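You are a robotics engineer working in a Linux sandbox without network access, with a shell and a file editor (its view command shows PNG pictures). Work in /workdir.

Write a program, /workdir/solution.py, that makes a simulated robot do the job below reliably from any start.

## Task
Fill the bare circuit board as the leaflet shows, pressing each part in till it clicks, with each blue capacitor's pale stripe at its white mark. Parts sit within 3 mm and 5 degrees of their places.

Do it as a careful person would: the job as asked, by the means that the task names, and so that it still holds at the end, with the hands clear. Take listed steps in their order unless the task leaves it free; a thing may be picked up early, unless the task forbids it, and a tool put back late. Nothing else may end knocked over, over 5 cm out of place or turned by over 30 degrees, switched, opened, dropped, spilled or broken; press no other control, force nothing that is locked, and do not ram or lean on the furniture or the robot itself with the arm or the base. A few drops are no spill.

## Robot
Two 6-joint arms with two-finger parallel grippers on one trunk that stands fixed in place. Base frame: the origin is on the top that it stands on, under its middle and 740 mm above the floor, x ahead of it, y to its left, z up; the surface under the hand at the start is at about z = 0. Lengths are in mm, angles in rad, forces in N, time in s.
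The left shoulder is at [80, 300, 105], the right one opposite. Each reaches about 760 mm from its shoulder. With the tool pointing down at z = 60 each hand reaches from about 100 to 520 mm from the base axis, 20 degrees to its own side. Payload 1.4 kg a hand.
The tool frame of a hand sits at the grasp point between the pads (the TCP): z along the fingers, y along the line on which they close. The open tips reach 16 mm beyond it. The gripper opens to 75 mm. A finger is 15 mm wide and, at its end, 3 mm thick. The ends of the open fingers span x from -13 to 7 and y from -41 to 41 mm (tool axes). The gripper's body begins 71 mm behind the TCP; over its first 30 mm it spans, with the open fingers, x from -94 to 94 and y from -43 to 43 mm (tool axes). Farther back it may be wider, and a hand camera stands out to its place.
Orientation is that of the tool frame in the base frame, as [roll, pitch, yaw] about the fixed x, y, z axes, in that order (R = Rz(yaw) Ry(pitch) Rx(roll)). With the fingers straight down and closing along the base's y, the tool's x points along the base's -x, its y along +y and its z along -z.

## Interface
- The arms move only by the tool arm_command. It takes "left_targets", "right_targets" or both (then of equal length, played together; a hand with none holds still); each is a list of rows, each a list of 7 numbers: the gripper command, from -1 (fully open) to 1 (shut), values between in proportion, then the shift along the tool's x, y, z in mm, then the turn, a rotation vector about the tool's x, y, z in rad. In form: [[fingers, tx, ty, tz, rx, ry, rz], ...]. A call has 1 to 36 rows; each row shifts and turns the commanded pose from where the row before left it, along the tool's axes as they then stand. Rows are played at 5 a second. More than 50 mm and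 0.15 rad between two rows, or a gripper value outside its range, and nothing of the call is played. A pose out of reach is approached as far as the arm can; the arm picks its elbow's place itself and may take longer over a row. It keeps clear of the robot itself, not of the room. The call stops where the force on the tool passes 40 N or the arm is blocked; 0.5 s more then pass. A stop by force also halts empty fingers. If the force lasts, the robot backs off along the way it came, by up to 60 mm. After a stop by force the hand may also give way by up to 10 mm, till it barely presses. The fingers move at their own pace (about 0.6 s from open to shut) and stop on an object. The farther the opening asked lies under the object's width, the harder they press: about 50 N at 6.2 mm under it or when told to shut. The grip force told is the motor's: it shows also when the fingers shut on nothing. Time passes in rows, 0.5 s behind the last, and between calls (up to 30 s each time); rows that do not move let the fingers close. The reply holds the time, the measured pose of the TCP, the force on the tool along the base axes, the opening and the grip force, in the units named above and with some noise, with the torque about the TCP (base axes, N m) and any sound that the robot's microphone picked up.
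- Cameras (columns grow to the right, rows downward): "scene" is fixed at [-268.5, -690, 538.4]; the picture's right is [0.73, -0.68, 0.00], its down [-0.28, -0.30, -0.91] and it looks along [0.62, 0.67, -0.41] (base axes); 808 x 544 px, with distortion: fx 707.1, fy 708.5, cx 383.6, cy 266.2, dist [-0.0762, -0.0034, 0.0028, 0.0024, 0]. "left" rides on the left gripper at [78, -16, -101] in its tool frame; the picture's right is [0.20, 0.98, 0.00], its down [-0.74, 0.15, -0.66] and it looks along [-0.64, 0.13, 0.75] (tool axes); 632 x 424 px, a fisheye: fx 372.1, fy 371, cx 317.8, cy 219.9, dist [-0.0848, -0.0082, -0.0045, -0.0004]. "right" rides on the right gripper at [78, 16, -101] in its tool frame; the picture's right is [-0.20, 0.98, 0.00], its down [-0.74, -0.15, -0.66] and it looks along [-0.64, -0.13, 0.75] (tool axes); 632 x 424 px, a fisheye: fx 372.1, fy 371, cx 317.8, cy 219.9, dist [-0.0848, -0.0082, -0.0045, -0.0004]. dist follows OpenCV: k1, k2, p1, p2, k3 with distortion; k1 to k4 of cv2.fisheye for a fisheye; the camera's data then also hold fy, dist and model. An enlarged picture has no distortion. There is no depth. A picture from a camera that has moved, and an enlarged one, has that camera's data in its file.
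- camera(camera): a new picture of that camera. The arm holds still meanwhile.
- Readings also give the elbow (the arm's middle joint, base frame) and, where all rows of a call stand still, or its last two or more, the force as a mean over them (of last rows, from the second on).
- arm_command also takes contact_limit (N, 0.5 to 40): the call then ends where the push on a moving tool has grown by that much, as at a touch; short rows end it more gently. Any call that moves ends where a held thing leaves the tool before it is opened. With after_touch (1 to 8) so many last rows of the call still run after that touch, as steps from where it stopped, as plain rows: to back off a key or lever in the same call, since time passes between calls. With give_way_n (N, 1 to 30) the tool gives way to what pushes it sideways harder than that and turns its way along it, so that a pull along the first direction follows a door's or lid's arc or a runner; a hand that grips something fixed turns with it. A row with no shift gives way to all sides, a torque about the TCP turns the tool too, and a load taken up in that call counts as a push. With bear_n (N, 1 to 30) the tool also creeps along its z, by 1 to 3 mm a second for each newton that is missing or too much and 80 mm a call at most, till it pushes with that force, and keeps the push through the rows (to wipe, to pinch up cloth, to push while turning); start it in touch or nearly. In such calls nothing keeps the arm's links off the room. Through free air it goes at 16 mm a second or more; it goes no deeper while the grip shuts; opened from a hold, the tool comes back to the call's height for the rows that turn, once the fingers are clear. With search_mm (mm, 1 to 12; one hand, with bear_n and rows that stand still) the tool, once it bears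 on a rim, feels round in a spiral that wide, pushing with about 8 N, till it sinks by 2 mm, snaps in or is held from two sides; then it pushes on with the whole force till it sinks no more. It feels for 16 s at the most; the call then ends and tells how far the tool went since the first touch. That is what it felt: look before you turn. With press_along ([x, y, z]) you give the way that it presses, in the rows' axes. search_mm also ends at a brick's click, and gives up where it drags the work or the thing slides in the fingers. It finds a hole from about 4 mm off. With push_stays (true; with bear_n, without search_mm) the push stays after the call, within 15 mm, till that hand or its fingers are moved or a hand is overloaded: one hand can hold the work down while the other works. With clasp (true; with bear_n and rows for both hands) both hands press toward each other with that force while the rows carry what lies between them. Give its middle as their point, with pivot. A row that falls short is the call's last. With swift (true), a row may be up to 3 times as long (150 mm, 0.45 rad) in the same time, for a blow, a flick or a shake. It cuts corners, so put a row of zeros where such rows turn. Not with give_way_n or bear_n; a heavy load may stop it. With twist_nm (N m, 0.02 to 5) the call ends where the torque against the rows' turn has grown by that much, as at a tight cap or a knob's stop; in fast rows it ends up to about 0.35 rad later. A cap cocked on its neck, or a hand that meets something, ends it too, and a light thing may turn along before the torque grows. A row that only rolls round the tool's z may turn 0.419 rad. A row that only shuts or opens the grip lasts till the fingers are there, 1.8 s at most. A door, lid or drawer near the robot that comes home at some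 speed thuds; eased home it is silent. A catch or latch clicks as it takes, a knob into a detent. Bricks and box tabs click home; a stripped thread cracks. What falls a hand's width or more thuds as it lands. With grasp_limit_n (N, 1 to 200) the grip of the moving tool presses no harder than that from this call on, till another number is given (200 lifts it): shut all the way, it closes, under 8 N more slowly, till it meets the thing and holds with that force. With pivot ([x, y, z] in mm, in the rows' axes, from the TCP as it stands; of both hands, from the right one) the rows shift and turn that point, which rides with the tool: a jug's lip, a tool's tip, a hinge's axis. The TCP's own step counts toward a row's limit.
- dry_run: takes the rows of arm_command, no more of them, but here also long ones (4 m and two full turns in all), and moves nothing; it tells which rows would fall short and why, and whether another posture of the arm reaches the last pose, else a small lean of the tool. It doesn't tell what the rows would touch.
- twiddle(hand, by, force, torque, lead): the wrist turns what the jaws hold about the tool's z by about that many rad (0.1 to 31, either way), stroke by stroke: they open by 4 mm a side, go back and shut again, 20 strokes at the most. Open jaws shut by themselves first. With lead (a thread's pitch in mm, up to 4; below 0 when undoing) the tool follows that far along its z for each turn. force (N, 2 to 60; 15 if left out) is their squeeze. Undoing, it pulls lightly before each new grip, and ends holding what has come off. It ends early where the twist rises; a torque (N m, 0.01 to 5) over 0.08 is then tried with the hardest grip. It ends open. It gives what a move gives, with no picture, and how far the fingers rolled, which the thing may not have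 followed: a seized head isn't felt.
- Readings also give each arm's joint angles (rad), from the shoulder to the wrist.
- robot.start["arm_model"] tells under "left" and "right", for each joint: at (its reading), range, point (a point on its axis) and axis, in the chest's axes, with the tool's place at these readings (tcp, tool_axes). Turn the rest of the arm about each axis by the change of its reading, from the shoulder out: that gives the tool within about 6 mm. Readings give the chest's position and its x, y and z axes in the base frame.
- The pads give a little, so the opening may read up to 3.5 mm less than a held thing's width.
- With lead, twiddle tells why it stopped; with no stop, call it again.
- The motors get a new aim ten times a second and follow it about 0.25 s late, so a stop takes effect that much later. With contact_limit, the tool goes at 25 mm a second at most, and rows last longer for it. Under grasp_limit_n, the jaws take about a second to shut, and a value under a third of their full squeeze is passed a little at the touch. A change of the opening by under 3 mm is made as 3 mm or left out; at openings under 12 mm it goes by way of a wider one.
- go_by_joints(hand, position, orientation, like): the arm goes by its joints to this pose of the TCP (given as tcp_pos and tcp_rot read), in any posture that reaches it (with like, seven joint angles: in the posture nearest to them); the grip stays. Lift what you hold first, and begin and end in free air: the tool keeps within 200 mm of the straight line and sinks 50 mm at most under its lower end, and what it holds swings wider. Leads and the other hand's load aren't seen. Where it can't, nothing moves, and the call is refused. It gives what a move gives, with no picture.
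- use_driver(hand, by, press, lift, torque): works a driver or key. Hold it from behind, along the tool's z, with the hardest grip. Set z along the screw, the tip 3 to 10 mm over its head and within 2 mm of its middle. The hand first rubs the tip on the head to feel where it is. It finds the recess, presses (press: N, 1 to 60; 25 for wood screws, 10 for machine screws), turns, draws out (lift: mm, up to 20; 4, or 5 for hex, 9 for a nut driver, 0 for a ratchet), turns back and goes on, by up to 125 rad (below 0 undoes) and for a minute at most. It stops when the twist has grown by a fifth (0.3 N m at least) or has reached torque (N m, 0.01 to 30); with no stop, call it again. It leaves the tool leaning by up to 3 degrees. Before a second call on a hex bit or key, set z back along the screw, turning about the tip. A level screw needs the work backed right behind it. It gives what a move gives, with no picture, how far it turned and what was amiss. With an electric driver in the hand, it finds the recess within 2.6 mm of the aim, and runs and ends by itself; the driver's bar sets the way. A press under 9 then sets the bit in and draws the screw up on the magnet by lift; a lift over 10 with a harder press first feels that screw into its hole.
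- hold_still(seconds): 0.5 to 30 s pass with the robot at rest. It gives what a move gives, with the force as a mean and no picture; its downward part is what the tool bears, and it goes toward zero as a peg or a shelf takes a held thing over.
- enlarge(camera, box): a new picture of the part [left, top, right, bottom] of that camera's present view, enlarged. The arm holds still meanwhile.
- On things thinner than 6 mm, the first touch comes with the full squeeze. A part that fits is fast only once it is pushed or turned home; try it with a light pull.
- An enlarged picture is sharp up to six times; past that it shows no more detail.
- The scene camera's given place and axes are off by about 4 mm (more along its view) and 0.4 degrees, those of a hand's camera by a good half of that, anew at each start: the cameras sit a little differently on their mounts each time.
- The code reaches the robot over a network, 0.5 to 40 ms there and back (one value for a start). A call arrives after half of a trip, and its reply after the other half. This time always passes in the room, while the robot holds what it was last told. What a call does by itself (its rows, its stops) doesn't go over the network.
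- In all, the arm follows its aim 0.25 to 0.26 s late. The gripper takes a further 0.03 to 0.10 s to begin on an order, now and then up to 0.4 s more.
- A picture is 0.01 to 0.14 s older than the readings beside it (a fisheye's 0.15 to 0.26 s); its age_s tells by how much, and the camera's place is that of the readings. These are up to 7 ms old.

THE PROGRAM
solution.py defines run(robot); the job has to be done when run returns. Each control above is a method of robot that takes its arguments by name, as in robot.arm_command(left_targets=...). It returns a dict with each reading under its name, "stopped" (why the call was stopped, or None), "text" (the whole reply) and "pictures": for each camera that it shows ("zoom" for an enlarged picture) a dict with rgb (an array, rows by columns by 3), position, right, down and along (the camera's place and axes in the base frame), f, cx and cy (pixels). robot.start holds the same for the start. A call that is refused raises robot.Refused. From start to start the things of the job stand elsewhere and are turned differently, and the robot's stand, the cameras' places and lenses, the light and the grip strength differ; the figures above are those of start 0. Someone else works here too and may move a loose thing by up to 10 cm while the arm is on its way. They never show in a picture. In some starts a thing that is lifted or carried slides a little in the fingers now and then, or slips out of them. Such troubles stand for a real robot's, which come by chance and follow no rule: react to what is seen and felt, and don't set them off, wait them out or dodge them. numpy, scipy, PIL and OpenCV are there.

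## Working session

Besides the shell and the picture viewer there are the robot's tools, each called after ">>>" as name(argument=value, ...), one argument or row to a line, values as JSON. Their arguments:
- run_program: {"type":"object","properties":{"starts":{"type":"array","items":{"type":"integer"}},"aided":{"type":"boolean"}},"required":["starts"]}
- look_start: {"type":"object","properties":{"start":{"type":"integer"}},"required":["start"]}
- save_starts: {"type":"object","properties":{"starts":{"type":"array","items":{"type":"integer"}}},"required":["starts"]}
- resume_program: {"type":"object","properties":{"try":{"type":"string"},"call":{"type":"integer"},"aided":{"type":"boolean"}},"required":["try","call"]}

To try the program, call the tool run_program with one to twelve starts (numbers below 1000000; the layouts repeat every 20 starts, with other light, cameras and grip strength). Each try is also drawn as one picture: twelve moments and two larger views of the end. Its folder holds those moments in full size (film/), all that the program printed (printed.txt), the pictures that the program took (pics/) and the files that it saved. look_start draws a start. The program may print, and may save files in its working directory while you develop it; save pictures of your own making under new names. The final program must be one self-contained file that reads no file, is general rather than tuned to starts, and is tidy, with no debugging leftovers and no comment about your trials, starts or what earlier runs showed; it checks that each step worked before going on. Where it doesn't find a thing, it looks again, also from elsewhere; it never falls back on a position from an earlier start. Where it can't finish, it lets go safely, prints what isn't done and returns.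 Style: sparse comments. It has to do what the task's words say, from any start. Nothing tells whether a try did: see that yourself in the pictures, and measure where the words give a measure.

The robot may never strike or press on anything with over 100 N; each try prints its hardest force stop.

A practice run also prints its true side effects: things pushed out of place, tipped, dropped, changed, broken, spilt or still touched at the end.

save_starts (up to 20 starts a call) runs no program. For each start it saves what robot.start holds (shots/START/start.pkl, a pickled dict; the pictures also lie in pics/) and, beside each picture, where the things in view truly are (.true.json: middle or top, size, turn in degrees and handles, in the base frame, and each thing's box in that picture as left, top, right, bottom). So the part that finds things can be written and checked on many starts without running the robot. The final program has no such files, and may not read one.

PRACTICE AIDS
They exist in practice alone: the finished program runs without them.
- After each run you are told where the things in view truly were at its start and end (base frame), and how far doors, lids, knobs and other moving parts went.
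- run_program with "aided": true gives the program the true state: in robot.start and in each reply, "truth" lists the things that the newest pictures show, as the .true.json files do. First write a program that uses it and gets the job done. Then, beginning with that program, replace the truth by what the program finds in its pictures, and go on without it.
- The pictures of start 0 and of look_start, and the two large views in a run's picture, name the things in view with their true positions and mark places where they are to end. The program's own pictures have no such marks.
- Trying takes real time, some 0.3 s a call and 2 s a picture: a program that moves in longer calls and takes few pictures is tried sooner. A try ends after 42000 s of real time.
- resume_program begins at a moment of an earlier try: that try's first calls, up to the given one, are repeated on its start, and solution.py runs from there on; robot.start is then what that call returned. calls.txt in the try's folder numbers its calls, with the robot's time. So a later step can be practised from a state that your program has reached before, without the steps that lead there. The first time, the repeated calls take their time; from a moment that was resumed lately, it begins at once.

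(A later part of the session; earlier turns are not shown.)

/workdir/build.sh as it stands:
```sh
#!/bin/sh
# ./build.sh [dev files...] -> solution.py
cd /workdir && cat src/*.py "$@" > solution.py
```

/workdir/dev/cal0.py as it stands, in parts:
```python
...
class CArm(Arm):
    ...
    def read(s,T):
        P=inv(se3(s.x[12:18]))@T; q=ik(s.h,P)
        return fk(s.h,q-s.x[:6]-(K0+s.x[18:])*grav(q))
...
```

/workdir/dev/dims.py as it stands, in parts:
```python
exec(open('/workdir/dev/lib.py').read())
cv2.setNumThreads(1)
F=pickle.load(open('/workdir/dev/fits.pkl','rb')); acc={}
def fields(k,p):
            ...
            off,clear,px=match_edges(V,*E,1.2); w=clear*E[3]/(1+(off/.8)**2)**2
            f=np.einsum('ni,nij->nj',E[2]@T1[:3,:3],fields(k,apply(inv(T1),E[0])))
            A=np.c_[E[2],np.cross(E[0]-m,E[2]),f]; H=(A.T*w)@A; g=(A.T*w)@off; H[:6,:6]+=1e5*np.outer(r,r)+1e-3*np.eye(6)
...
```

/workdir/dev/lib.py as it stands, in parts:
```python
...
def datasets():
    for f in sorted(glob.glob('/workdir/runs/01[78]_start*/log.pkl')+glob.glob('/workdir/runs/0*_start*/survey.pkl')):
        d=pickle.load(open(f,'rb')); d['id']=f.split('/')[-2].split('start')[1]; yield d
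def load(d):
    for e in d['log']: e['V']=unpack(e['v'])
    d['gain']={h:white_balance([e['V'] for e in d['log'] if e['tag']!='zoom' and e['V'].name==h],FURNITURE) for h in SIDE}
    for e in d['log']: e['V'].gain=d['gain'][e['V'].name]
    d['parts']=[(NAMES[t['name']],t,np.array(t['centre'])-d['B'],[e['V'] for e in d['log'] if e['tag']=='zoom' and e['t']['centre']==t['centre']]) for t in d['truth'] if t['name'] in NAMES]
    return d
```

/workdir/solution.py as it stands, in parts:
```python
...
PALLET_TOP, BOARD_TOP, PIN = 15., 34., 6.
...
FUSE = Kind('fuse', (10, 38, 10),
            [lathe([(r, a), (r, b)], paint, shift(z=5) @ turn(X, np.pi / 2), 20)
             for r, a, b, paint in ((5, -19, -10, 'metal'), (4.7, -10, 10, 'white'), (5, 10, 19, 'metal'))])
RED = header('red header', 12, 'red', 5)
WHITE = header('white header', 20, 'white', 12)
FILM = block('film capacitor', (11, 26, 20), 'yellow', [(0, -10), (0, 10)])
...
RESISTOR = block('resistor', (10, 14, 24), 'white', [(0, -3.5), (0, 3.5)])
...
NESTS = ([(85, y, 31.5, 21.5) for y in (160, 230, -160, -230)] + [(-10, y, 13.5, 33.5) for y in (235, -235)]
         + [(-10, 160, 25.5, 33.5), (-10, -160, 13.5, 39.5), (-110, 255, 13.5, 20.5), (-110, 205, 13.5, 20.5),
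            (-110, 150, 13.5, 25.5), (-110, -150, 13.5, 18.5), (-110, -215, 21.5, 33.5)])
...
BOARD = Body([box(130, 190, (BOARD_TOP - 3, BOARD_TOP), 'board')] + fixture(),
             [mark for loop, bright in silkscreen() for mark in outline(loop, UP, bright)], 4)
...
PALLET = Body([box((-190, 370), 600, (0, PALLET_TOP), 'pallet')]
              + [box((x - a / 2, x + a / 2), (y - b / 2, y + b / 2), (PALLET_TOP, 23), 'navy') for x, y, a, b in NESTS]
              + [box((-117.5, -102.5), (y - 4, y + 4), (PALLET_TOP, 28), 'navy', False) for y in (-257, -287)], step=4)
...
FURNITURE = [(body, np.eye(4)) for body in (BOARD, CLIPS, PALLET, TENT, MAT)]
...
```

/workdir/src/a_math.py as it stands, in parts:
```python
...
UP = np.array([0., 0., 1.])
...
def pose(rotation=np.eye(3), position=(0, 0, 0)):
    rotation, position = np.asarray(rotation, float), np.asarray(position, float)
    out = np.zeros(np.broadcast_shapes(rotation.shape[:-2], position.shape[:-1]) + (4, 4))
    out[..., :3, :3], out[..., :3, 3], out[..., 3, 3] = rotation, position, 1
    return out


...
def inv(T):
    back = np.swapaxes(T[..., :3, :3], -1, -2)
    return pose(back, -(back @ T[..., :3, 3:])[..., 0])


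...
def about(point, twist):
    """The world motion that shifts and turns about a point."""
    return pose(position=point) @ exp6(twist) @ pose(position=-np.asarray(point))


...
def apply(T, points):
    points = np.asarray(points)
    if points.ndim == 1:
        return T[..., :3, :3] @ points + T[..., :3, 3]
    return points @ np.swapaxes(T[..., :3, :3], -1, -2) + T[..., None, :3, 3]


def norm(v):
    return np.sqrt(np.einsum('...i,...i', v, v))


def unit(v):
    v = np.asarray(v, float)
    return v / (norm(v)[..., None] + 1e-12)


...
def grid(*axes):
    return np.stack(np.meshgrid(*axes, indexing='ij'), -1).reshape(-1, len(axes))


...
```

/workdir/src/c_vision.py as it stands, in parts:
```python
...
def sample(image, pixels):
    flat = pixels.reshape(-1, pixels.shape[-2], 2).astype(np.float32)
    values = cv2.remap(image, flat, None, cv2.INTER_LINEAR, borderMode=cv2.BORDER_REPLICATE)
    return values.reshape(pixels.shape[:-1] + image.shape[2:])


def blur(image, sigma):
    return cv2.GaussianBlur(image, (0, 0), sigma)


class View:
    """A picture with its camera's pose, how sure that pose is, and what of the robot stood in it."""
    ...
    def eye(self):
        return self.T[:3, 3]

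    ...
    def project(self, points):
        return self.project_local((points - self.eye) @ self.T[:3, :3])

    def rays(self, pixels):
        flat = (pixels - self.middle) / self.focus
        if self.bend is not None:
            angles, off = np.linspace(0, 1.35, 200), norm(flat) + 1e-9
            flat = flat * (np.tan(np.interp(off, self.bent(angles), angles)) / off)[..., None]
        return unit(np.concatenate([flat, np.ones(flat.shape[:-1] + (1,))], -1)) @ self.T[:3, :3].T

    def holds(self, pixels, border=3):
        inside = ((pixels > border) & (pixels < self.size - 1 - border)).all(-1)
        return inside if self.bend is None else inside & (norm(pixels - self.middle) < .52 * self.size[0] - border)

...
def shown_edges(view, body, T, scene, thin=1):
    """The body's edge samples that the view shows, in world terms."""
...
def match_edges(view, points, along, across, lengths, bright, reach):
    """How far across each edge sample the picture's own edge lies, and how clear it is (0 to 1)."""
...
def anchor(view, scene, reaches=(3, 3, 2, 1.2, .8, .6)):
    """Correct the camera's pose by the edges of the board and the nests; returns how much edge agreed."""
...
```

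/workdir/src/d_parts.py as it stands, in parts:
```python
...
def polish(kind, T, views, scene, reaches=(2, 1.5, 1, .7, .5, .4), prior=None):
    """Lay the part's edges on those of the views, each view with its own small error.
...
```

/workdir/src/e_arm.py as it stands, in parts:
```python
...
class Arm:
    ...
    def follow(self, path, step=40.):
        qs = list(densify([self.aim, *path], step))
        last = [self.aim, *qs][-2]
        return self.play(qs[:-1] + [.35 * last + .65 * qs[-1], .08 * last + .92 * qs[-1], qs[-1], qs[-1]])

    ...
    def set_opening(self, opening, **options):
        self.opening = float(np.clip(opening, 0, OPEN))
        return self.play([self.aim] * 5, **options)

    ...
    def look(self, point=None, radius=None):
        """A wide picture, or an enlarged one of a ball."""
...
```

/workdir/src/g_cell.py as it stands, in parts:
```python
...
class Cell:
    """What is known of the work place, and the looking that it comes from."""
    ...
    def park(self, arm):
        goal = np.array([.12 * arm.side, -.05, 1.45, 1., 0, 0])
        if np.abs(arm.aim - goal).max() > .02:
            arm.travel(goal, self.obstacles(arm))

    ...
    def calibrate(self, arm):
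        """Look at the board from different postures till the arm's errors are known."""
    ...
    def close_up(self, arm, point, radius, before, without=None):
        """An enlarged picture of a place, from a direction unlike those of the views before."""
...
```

View /workdir/a.png

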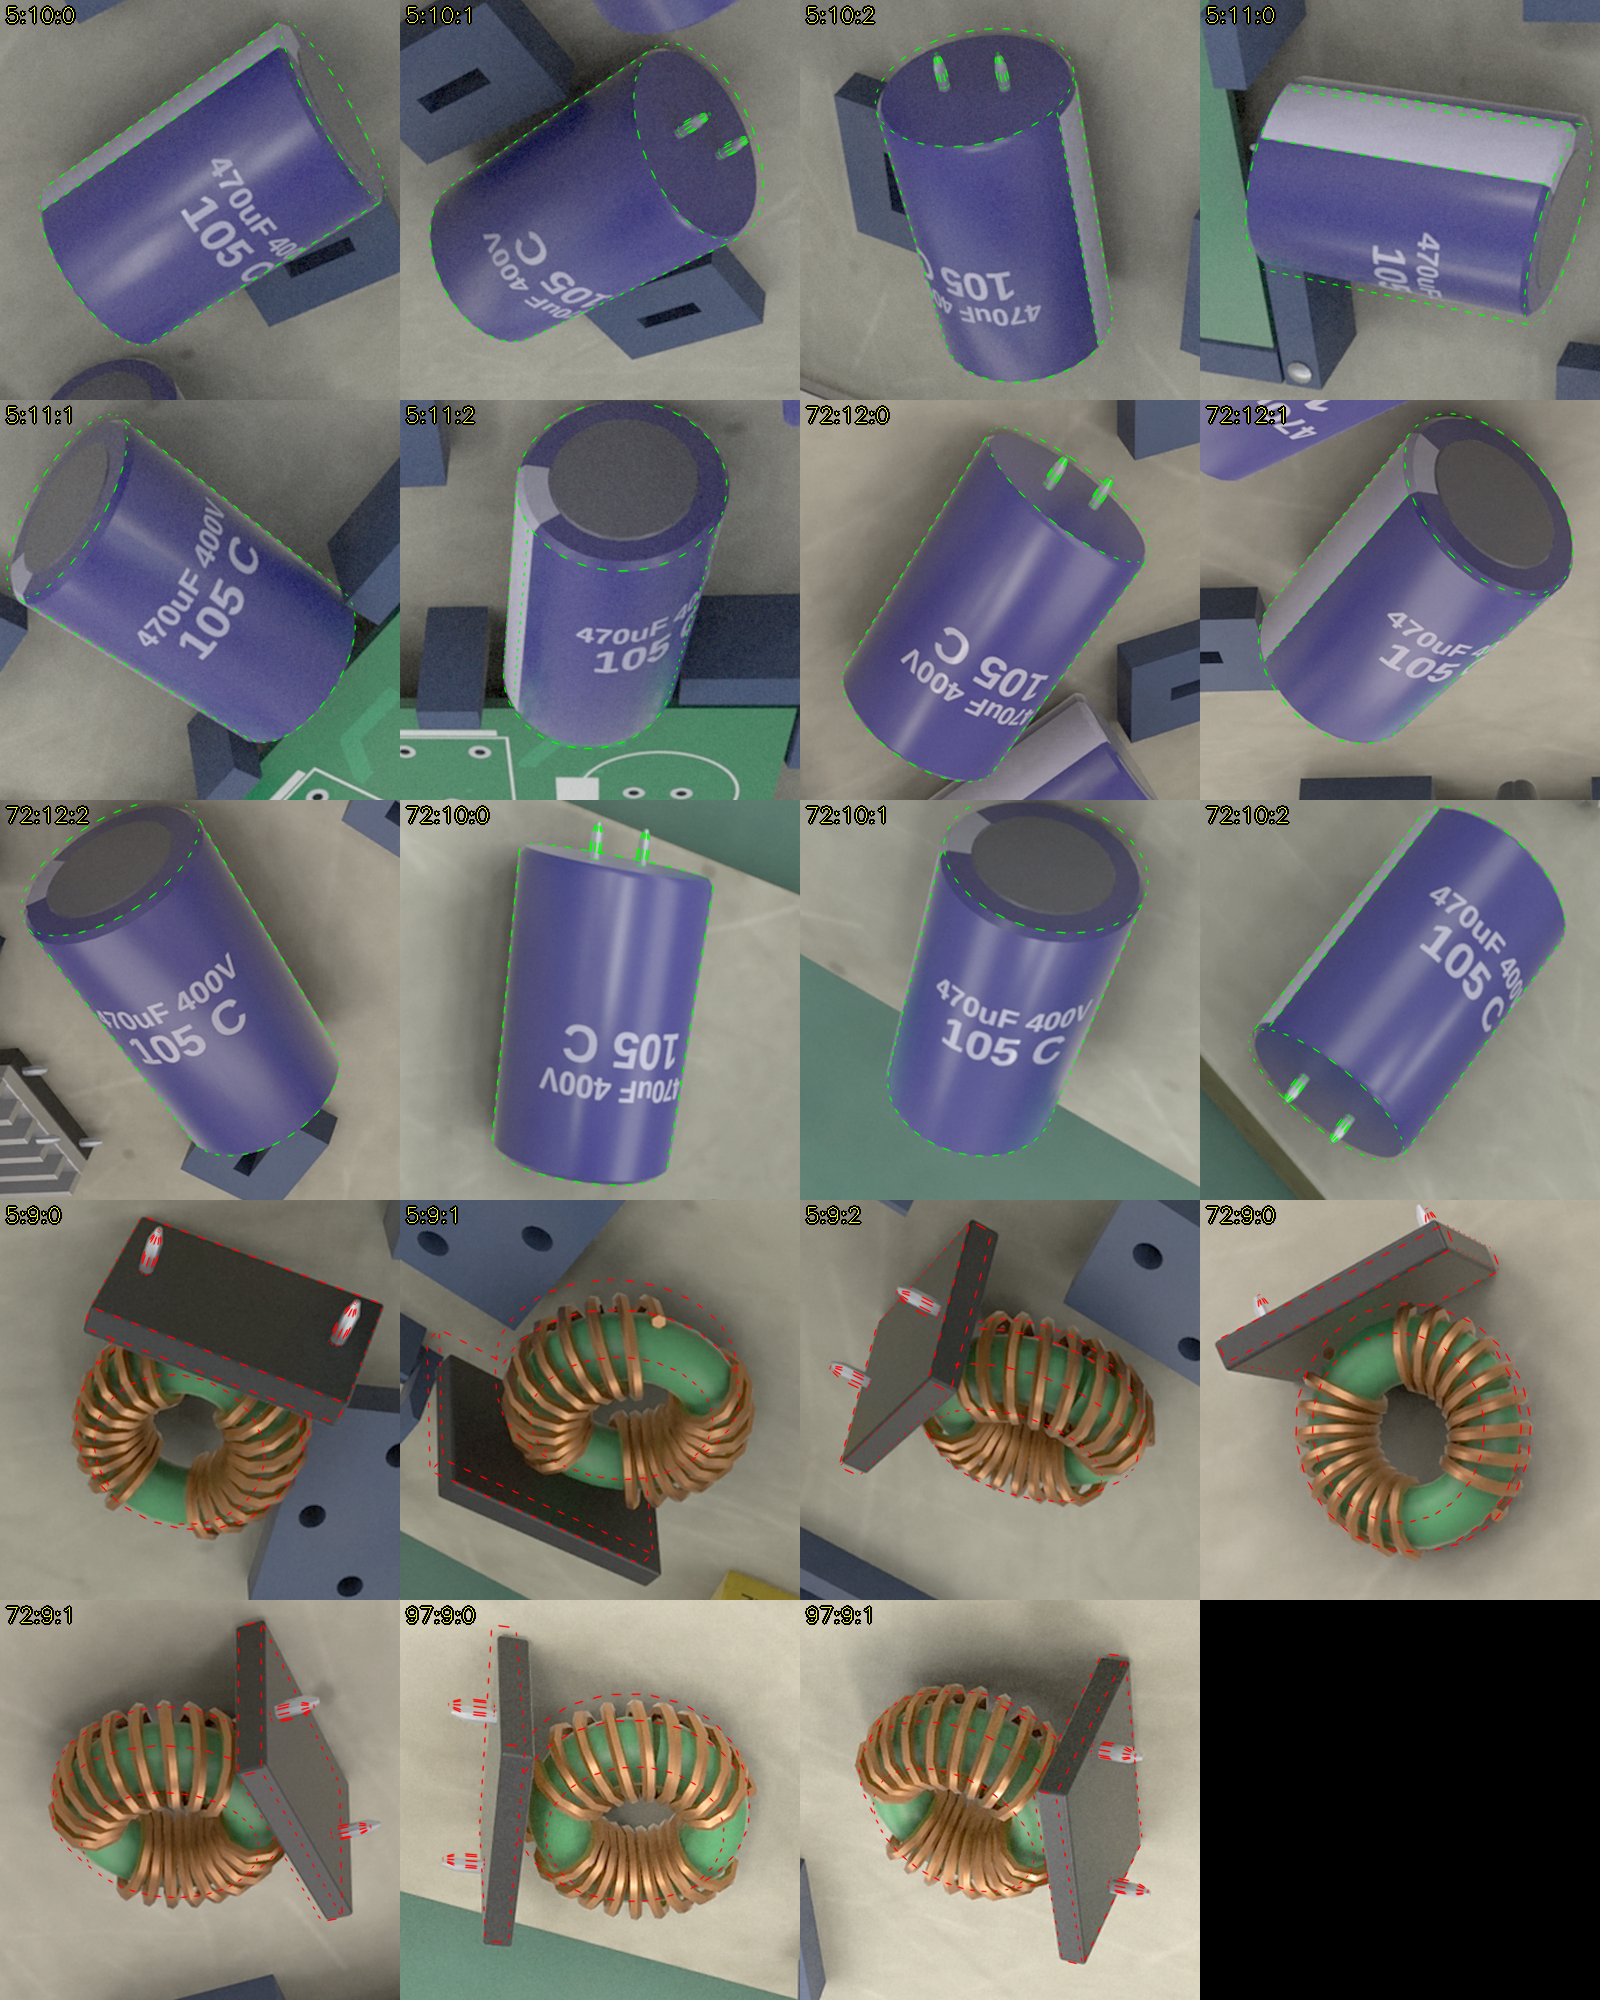

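```bash
cd /workdir && cat > dev/furn.py <<'E'
exec(open('/workdir/dev/lib.py').read())
cv2.setNumThreads(1)
names=['nest top','nest foot','nest grow','nest dx','nest dy','pallet top','pallet grow','fix top','fix foot','fix out','fix in','board grow']
def fields(p,b):
    x,y,z=p.T; f=np.zeros((len(p),3,len(names)))
    N=np.array(NESTS); k=np.argmin(norm(p[:,None,:2]-N[:,:2]),1); o=p[:,:2]-N[k,:2]
    nest=(b==1)&(np.abs(o)<N[k,2:]/2+.1).all(1); pal=(b==1)&~nest
    f[:,2,0]=nest*(z-15)/8; f[:,2,1]=nest*(23-z)/8; f[:,:2,2]=nest[:,None]*np.sign(o)*(np.abs(o)>N[k,2:]/2-.1); f[:,0,3]=nest; f[:,1,4]=nest
    f[:,2,5]=pal; f[:,0,6]=pal*((x>369)*1.-(x<-189)); f[:,1,6]=pal*((y>299)*1.-(y<-299))
    fix=(b==0)&((np.abs(x)>65.2)|(np.abs(y)>95.2)); f[:,2,7]=fix*(z>36); f[:,2,8]=fix*(z<16)
    f[:,0,9]=fix*np.sign(x)*(np.abs(x)>71.9); f[:,1,9]=fix*np.sign(y)*(np.abs(y)>102.4)
    f[:,0,10]=fix*np.sign(x)*(np.abs(np.abs(x)-65.7)<.4); f[:,1,10]=fix*np.sign(y)*(np.abs(np.abs(y)-96)<.6)
    brd=(b==0)&~fix; f[:,0,11]=brd*np.sign(x)*(np.abs(x)>64.9); f[:,1,11]=brd*np.sign(y)*(np.abs(y)>94.9)
    return f
data=[]
for d in map(load,datasets()):
    for e in d['log']:
        if e['tag']=='cal':
            V=e['V']; parts=[shown_edges(V,b,np.eye(4),FURNITURE) for b in (BOARD,PALLET)]
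            E=[np.concatenate(c) for c in zip(*parts)]; data.append((V,E,fields(E[0],np.repeat([0,1],[len(p[0]) for p in parts]))))
x=np.zeros(len(names))
for reach in (3,3,2,2,1.5,1.2,1,1):
    HH=np.eye(len(x))*.1; gg=np.zeros(len(x)); loc=[]; sup=[]
    for V,E,f in data:
        P=E[0]+f@x; off,clear,px=match_edges(V,P,*E[1:],reach); w=clear*E[3]/(1+(off/(reach/2.5))**2)**2; sup.append(w.sum()/E[3].sum())
        A=np.c_[E[2],np.cross(P-V.eye,E[2]),np.einsum('ni,nij->nj',E[2],f)]; H=(A.T*w)@A; g=(A.T*w)@off; Hi=np.linalg.inv(H[:6,:6]+1e-3*np.eye(6))
        HH+=H[6:,6:]-H[6:,:6]@Hi@H[:6,6:]; gg+=g[6:]-H[6:,:6]@Hi@g[:6]; loc.append((Hi@g[:6],Hi@H[:6,6:]))
    dx=np.linalg.solve(HH,gg); x+=dx
    for (V,_,_),(a,b) in zip(data,loc): V.T=about(V.eye,-(a-b@dx))@V.T
    print(x,np.mean(sup).round(3))
print(names)
E
OMP_NUM_THREADS=1 python3 dev/furn.py
```

```text
[-0.1   0.77  0.09  0.02 -0.01  0.32 -0.39 -0.35  0.26  0.22  0.07 -0.06] 0.764
[-0.13  0.88  0.11  0.03 -0.    0.36 -0.45 -0.57  0.42  0.34  0.12 -0.08] 0.776
[-0.12  0.89  0.11  0.03 -0.    0.36 -0.43 -0.57  0.48  0.38  0.15 -0.05] 0.717
[-0.11  0.89  0.11  0.03  0.    0.36 -0.42 -0.56  0.52  0.41  0.18 -0.05] 0.718
[-0.1   0.9   0.11  0.03  0.    0.34 -0.4  -0.5   0.53  0.42  0.19 -0.04] 0.665
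[-0.09  0.91  0.11  0.03  0.01  0.33 -0.38 -0.43  0.54  0.43  0.18 -0.03] 0.619
[-0.09  0.91  0.11  0.03  0.01  0.31 -0.36 -0.36  0.53  0.43  0.17 -0.03] 0.577
[-0.09  0.91  0.11  0.03  0.01  0.31 -0.35 -0.29  0.53  0.43  0.15 -0.02] 0.577
['nest top', 'nest foot', 'nest grow', 'nest dx', 'nest dy', 'pallet top', 'pallet grow', 'fix top', 'fix foot', 'fix out', 'fix in', 'board grow']
```

```bash
cd /workdir && cat > dev/bias.py <<'E'
exec(open('/workdir/dev/lib.py').read())
cv2.setNumThreads(1)
F=pickle.load(open('/workdir/dev/fits.pkl','rb')); R=[]
for d in map(load,datasets()):
    rows=[];rw=[]
    for n,(k,t,c,vs) in enumerate(d['parts']):
        if (d['id'],n) not in F or k not in (FUSE,RED,WHITE,FILM,RESISTOR): continue
        T,each,bad=F[d['id'],n]
        for V,own in zip(vs,each):
            m=apply(own,k.body.centre); rows.append(np.r_[V.name=='left',(m-c)@V.T[:3,:3],m-c,unit((c-V.eye)@V.T[:3,:3])[:2]])
        for e in d['log']:
            V=e['V']
            if e['tag']=='zoom' or norm(V.eye-c)>300 or not V.holds(V.project(c[None]),30)[0]: continue
            T1,ea,ag,ln=polish(k,T,[V],FURNITURE,(3,3,2,2,1.5,1,1),(T,np.diag(np.repeat([3,.01],3)**-2.)))
            if ag>.4*ln+15:
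                m=apply(ea[0],k.body.centre); ray=unit(c-V.eye); e=m-c; e=e-ray*(e@ray); rw.append(np.r_[V.name=='left',e@V.T[:3,:3],e])
    rows=np.array(rows); rw=np.array(rw)
    for h in (0,1): print(d['id'],h,(rows[:,0]==h).sum(),np.median(rows[rows[:,0]==h,1:],0),'wide',(rw[:,0]==h).sum(),np.median(rw[rw[:,0]==h,1:],0))
V=vs[0]; print(V.focus,V.middle,V.size)
E
OMP_NUM_THREADS=1 python3 dev/bias.py; ls runs/018_start97/pics | sed -n 20,26p; f=$(ls runs/018_start97/pics/*zoom*.json | head -1); cat $f; echo; cat runs/018_start97/pics/000_left.json
```

```text
5 0 9 [ 1.14  1.21 -0.58  0.84  0.33  1.52 -0.09 -0.31] wide 6 [ 0.09  0.24 -0.06 -0.2  -0.3   0.08]
5 1 12 [ 0.12  1.1  -0.71  0.13  0.91  1.42  0.07 -0.33] wide 22 [ 0.    0.08 -0.01  0.08  0.04  0.04]
121 0 6 [-0.26 -0.54  1.84  0.9   0.22 -1.26  0.12 -0.33] wide 4 [ 0.19 -1.09  0.12 -0.14  0.17 -0.63]
121 1 15 [ 0.51  0.79 -0.36  0.49 -0.53  1.5   0.09 -0.32] wide 19 [-0.2  -0.06  0.04  0.07 -0.19  0.04]
28 0 6 [ 0.41  1.08 -0.75  0.49 -0.09  1.87 -0.1  -0.32] wide 0 [nan nan nan nan nan nan]
28 1 7 [ 0.39  0.49  0.08 -0.03  0.44  0.54  0.01 -0.32] wide 8 [-0.25  0.11  0.02  0.35 -0.26  0.11]
50 0 12 [ 0.36  1.   -0.52 -0.06  0.24  1.13  0.06 -0.32] wide 10 [ 0.02  0.   -0.05 -0.14  0.01  0.02]
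50 1 9 [ 0.29  0.94 -0.03  0.08  0.84  1.19  0.14 -0.34] wide 17 [-0.14  0.2  -0.04  0.03  0.17  0.05]
72 0 15 [ 0.17  1.1  -0.31  0.88  0.18  1.23 -0.07 -0.33] wide 13 [-0.21  0.03  0.11  0.42  0.31  0.09]
72 1 6 [-0.06  0.65 -0.11  0.23  0.33  1.16 -0.11 -0.34] wide 9 [ 0.12 -0.02  0.    0.34  0.21 -0.02]
97 0 9 [ 0.25  1.75 -0.33 -0.2   0.49  1.73  0.02 -0.33] wide 6 [-0.21  0.08 -0.08 -0.28 -0.08  0.08]
97 1 12 [ 0.77  1.03 -0.47 -0.06  0.52  1.48 -0.16 -0.34] wide 12 [-0.05 -0.07 -0.09 -0.2   0.29  0.11]
[1014. 1014.] [559.1 760.9] [632 632]
026_left.png
029_left.json
029_left.png
033_left.json
033_left.png
035_left.json
035_left.png
{"position": [383.4, -18.3, 186.7], "right": [-0.9395, 0.3114, -0.1424], "down": [0.0344, 0.4996, 0.8656], "along": [0.3407, 0.8083, -0.4802], "f": 2050.1, "cx": 794.0, "cy": 950.6, "age_s": 0.202}
{"position": [321.3, 280.6, 217.5], "right": [-0.2012, 0.9795, -0.002], "down": [0.7446, 0.1543, 0.6494], "along": [0.6364, 0.1292, -0.7605], "f": 372.1, "cx": 317.8, "cy": 219.9, "fy": 371.0, "dist": [-0.0848, -0.0082, -0.0045, -0.0004], "model": "fisheye", "age_s": 0.202}
numpy/_core/fromnumeric.py:3860: RuntimeWarning: Mean of empty slice.
  return _methods._mean(a, axis=axis, dtype=dtype,
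numpy/_core/_methods.py:136: RuntimeWarning: invalid value encountered in divide
  ret = um.true_divide(
```

```bash
cd /workdir && cat > /tmp/z.py <<'E'
exec(open('/workdir/dev/lib.py').read())
n=0
for r in sorted(glob.glob('runs/*')):
    J=[(f,json.load(open(f))) for f in sorted(glob.glob(r+'/pics/*.json')) if 'true' not in f]
    for (f,a) in J:
        if 'zoom' not in f: continue
        for g,b in J:
            if b.get('model')=='fisheye' and norm(np.subtract(a['position'],b['position']))<.25:
                A,B=[np.array([x[k] for k in('right','down','along')]).T for x in(a,b)]
                Z_=View(dict(a,rgb=cv2.imread(f[:-4]+'png')),pose(A)); W=View(dict(b,rgb=cv2.imread(g[:-4]+'png')),pose(B))
                px=grid(np.arange(Z_.size[0]),np.arange(Z_.size[1])).reshape(*Z_.size,2).transpose(1,0,2)
                w=sample(np.float32(W.rgb),W.project(Z_.rays(px)*100)); k=Z_.focus[0]/372*1.3
                z=blur(np.float32(Z_.rgb),k*.5); M=np.eye(2,3,dtype=np.float32)
                try: cc,M=cv2.findTransformECC(z.mean(-1),w.mean(-1),M,cv2.MOTION_AFFINE)
                except Exception: continue
                c=Z_.size/2; d=M@np.r_[c,1]-c; u=W.project(Z_.rays(np.array([c,c+d]))*100)
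                print(f[5:],Z_.size,Z_.focus,Z_.middle,np.abs(A-B).max().round(4),'at',u[0],'shift wide px',u[1]-u[0],'scale',(M[:,:2]-np.eye(2)).ravel()*100,round(cc,3)); n+=1; break
        if n>14: sys.exit()
E
python3 /tmp/z.py
```

```text
006_start8/pics/167_zoom.json [632 632] [820.5 820.5] [282.5 367. ] 0.0 at [332.95 196.89] shift wide px [-0.71 -0.79] scale [-0.02  0.04  0.07 -0.21] 0.992
006_start8/pics/170_zoom.json [632 632] [820.5 820.5] [282.5 367. ] 0.0009 at [333.2  196.94] shift wide px [ -0.21 -16.84] scale [ 58.4  -13.8  -14.4   -3.09] 0.88
006_start8/pics/173_zoom.json [632 632] [820.5 820.5] [282.5 367. ] 0.0008 at [333.09 196.94] shift wide px [-25.4  -73.11] scale [-10.52 -40.23  25.56  42.29] 0.574
006_start8/pics/176_zoom.json [632 632] [820.5 820.5] [282.5 367. ] 0.0012 at [333.29 196.93] shift wide px [-18.41 -86.3 ] scale [-22.95 -34.45  41.62  49.02] 0.463
013_start0/pics/038_zoom.json [632 632] [2120.8 2120.8] [ 362.2 1019.4] 0.0 at [310.06 102.13] shift wide px [-0.62 -0.22] scale [-0.71 -0.4   0.17 -1.15] 0.99
013_start0/pics/053_zoom.json [632 632] [1772.7 1772.7] [342.4 990.6] 0.0 at [312.52  86.54] shift wide px [-0.65 -0.49] scale [-0.17  0.03 -0.02  0.37] 0.991
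013_start0/pics/068_zoom.json [632 632] [1783.8 1783.8] [368.8 849.4] 0.0 at [307.18 112.92] shift wide px [-0.94 -0.26] scale [-0.09  0.87  0.68 -0.54] 0.952
013_start0/pics/083_zoom.json [632 632] [1361.5 1361.5] [314.9 797.9] 0.0 at [318.05  94.93] shift wide px [-0.68 -0.59] scale [-0.11 -0.06 -0.51 -0.1 ] 0.988
013_start0/pics/098_zoom.json [632 632] [1277.9 1277.9] [327.5 752.3] 0.0 at [314.57  98.95] shift wide px [-0.78 -0.5 ] scale [-0.06  0.03 -0.06  0.07] 0.981
013_start0/pics/145_zoom.json [632 632] [2020.8 2020.8] [326.2 866.6] 0.0 at [315.98 121.79] shift wide px [-0.83 -0.46] scale [-0.81 -0.36  0.9  -1.14] 0.971
013_start0/pics/160_zoom.json [632 632] [2176.3 2176.3] [ 327.5 1066.5] 0.0 at [315.92  97.86] shift wide px [-0.62 -0.44] scale [ 0.3  -0.59 -0.18 -0.78] 0.987
013_start0/pics/174_zoom.json [632 632] [2053.1 2053.1] [ 308.1 1165.7] 0.0 at [319.13  76.28] shift wide px [-0.55 -0.52] scale [-0.4  -0.36  0.53 -0.93] 0.972
013_start0/pics/189_zoom.json [632 632] [1783.8 1783.8] [317.4 815.1] 0.0 at [317.52 119.35] shift wide px [-0.8  -0.68] scale [-1.01 -0.12 -0.51  0.27] 0.974
013_start0/pics/203_zoom.json [632 632] [1362.8 1362.8] [304.  727.4] 0.0 at [320.96 111.9 ] shift wide px [-0.48 -0.58] scale [-0.03  0.13  0.14 -0.19] 0.979
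013_start0/pics/218_zoom.json [632 632] [1289.5 1289.5] [304.3 820.8] 0.0 at [320.99  83.12] shift wide px [-0.6 -0.6] scale [ 0.04 -0.13 -0.35 -0.37] 0.99
```

```bash
cd /workdir && cat > /tmp/z.py <<'E'
exec(open('/workdir/dev/lib.py').read())
for d in map(load,datasets()):
    for h,a in d['arms'].items():
        R=a['mount'][:3,:3]; rows=[]
        for e in d['log']:
            V=e['V']
            if e['tag']=='zoom' and V.name==h:
                T0=V.T.copy(); c=np.array(e['t']['centre'])-d['B']; r=anchor(V,FURNITURE,(3,3,2,2,1.5,1,.7))
                if r and r[1]>60: rows.append((apply(inv(V.T),c)-apply(inv(T0),c)))
        print(d['id'],h,'mount',a['errors'][6:9]@R,a['errors'][9:12]*1e3,'sag',a['errors'][18:]*1e3,len(rows),np.median(rows,0) if rows else '')
E
python3 /tmp/z.py
```

```text
5 left mount [-0.09 -0.86 -5.79] [ 4.54 -1.42 -0.83] sag [-0.    0.15  1.15  1.75 -1.21 -0.  ] 19 [-0.05  0.92  0.35]
5 right mount [1.12 0.13 1.04] [-4.73 -4.04 -4.36] sag [0.   0.14 0.35 3.08 6.67 0.  ] 14 [0.64 1.14 0.37]
121 left mount [0.43 1.7  0.27] [-3.67  3.47  2.8 ] sag [0.   0.31 0.52 1.69 0.4  0.  ] 16 [0.09 0.95 0.14]
121 right mount [1.17 1.07 1.95] [ 0.61  0.32 -1.31] sag [-0.    0.1  -0.15  4.56  3.34 -0.  ] 7 [0.09 0.6  0.38]
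28 left mount [ 1.32  0.95 -0.45] [-1.97  3.27  2.6 ] sag [-0.    0.24  0.49  1.45  4.09 -0.  ] 8 [0.29 0.91 0.34]
28 right mount [3.9  3.98 0.43] [ 2.01  4.57 -0.6 ] sag [-0.    0.53 -0.03  1.09  3.5  -0.  ] 6 [0.4  1.24 0.14]
50 left mount [ 0.    1.5  -4.13] [-0.67  0.09  0.14] sag [-0.    0.11  0.87  1.39  2.04 -0.  ] 16 [0.26 0.85 0.62]
50 right mount [0.67 1.07 2.86] [ 2.91  2.19 -0.24] sag [ 0.   -0.05  0.31  1.8   1.67  0.  ] 13 [0.11 1.01 0.33]
72 left mount [ 2.07  1.32 -3.16] [-2.51  3.72  0.25] sag [-0.   -0.07  0.36  1.96  4.72 -0.  ] 9 [ 0.68  0.51 -0.14]
72 right mount [0.76 0.23 0.4 ] [-3.46  0.55 -1.17] sag [ 0.   -0.01  0.44  0.76  1.68  0.  ] 12 [ 0.47  0.89 -0.02]
97 left mount [ 0.17 -2.09 -1.04] [1.08 3.4  2.47] sag [-0.   -0.1   0.54  2.28  3.87 -0.  ] 16 [ 0.41  0.83 -0.16]
97 right mount [ 0.64  0.25 -4.19] [0.8  2.14 1.24] sag [0.   0.13 0.45 1.53 2.17 0.  ] 13 [0.49 0.85 0.83]
```

```bash
cd /workdir && cat > dev/e9.py <<'E'

import pickle,time
def pack(v): return dict(rgb=v.rgb,T=v.T,focus=v.focus,middle=v.middle,bend=v.bend,sureness=v.sureness,name=v.name,riding=[T for b,T in v.riding],standing=[T for b,T in v.standing])
def run(robot):
    np.set_printoptions(precision=2,suppress=True,linewidth=170); cv2.setNumThreads(1)
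    c=Cell(robot); log=[]
    for a in c.arms: a.follow([a.q-(0,.15,.05,0,0,0)]); a.set_opening(0)
    for a in c.arms: c.park(a)
    a=c.arms[1]; c.calibrate(a); vs=[]
    for k in range(4):
        v=c.close_up(a,BOARD_TOP*UP,40,vs); vs.append(v)
        g=[v,a.look(),a.look(BOARD_TOP*UP,40),a.look(BOARD_TOP*UP,100),a.look(np.array([-40,60,34.]),40),a.look(np.array([40,-60,34.]),40),a.look()]
        log.append([pack(v) for v in g])
        for v in g:
            T0=v.T.copy(); r=anchor(v,FURNITURE); print(r and round(r[1]),apply(inv(v.T),BOARD_TOP*UP)-apply(inv(T0),BOARD_TOP*UP),end=' ')
        print()
    pickle.dump(log,open('pairs.pkl','wb'))
E
./build.sh dev/e9.py
```

```text
(no output)
```

>>> run_program(
  starts=[5],
  aided=true,
)

```text
start 5: the program ran to its end; ended at 58 s after 52 calls; force stops 0; side effects: none; picture: runs/019_start5/film.png
truly, at the start (base frame, mm): cartridge fuse middle [486.0, -225.0, 20.0], turned -123.0 degrees; white header middle [192.0, 131.0, 20.0], turned 174.0 degrees; red header middle [300.0, 2.0, 20.0], turned -58.0 degrees; film capacitor middle [288.0, 132.0, 21.0], turned -164.0 degrees; film capacitor middle [321.0, -391.0, 21.0], turned -167.0 degrees; power relay middle [254.0, 63.0, 28.0], turned 23.0 degrees; cement resistor middle [373.0, 106.0, 20.0], turned -155.0 degrees; cement resistor middle [207.0, -72.0, 20.0], turned -144.0 degrees; finned rectifier middle [237.0, -162.0, 23.0], turned 42.0 degrees; ring choke middle [270.0, -353.0, 27.0], turned 171.0 degrees; electrolytic capacitor middle [426.0, 67.0, 30.0], turned 99.0 degrees; electrolytic capacitor middle [382.0, 4.0, 30.0], turned -6.0 degrees; electrolytic capacitor middle [376.0, -347.0, 30.0], turned 41.0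 degrees; electrolytic capacitor middle [456.0, -391.0, 31.0], turned -50.0 degrees; bare board middle [353.0, -120.0, 38.0], turned -90.0 degrees; board kit pallet middle [443.0, -120.0, 20.0], turned -90.0 degrees
truly, at the end (base frame, mm): cartridge fuse middle [486.0, -225.0, 20.0], turned -123.0 degrees; white header middle [192.0, 131.0, 20.0], turned 174.0 degrees; red header middle [300.0, 2.0, 20.0], turned -58.0 degrees; film capacitor middle [288.0, 132.0, 21.0], turned -164.0 degrees; film capacitor middle [321.0, -391.0, 21.0], turned -167.0 degrees; power relay middle [254.0, 63.0, 28.0], turned 23.0 degrees; cement resistor middle [373.0, 106.0, 20.0], turned -155.0 degrees; cement resistor middle [207.0, -72.0, 20.0], turned -144.0 degrees; finned rectifier middle [237.0, -162.0, 23.0], turned 42.0 degrees; ring choke middle [270.0, -353.0, 27.0], turned 171.0 degrees; electrolytic capacitor middle [426.0, 67.0, 30.0], turned 99.0 degrees; electrolytic capacitor middle [382.0, 4.0, 30.0], turned -6.0 degrees; electrolytic capacitor middle [376.0, -347.0, 30.0], turned 41.0 degrees; electrolytic capacitor middle [456.0, -391.0, 31.0], turned -50.0 degrees; bare board middle [353.0, -120.0, 38.0], turned -90.0 degrees; board kit pallet middle [443.0, -120.0, 20.0], turned -90.0 degrees
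778 [-1.4  -1.65 -1.59] 2218 [-1.83 -1.94 -1.8 ] 778 [-1.38 -1.64 -1.58] 2880 [-1.34 -1.66 -1.47] 731 [-1.09 -1.43 -1.18] 643 [-0.81 -1.36 -0.88] 2485 [-1.33 -1.65 -1.13] 
860 [-0.66 -0.11 -0.78] 2710 [-1.1  -0.54 -0.77] 860 [-0.66 -0.11 -0.78] 2961 [-0.75 -0.24 -0.68] 659 [-0.58 -0.28 -0.17] 924 [-0.61 -0.26 -0.56] 2717 [-1.1  -0.54 -0.78] 
775 [-0.33  0.66 -0.42] 3597 [-0.75  0.18 -0.21] 774 [-0.33  0.66 -0.42] 2938 [-0.41  0.44 -0.17] 460 [-0.29  0.61 -0.22] 827 [-0.3   0.53 -0.23] 3581 [-0.75  0.18 -0.21] 
649 [-0.09 -1.29 -1.6 ] 2961 [-0.45 -1.65 -1.36] 650 [-0.1  -1.07 -1.45] 2946 [-0.2  -1.05 -1.07] 355 [-0.13 -0.84 -1.26] 642 [-0.13 -0.81 -1.08] 2962 [-0.52 -1.2  -1.02]
```

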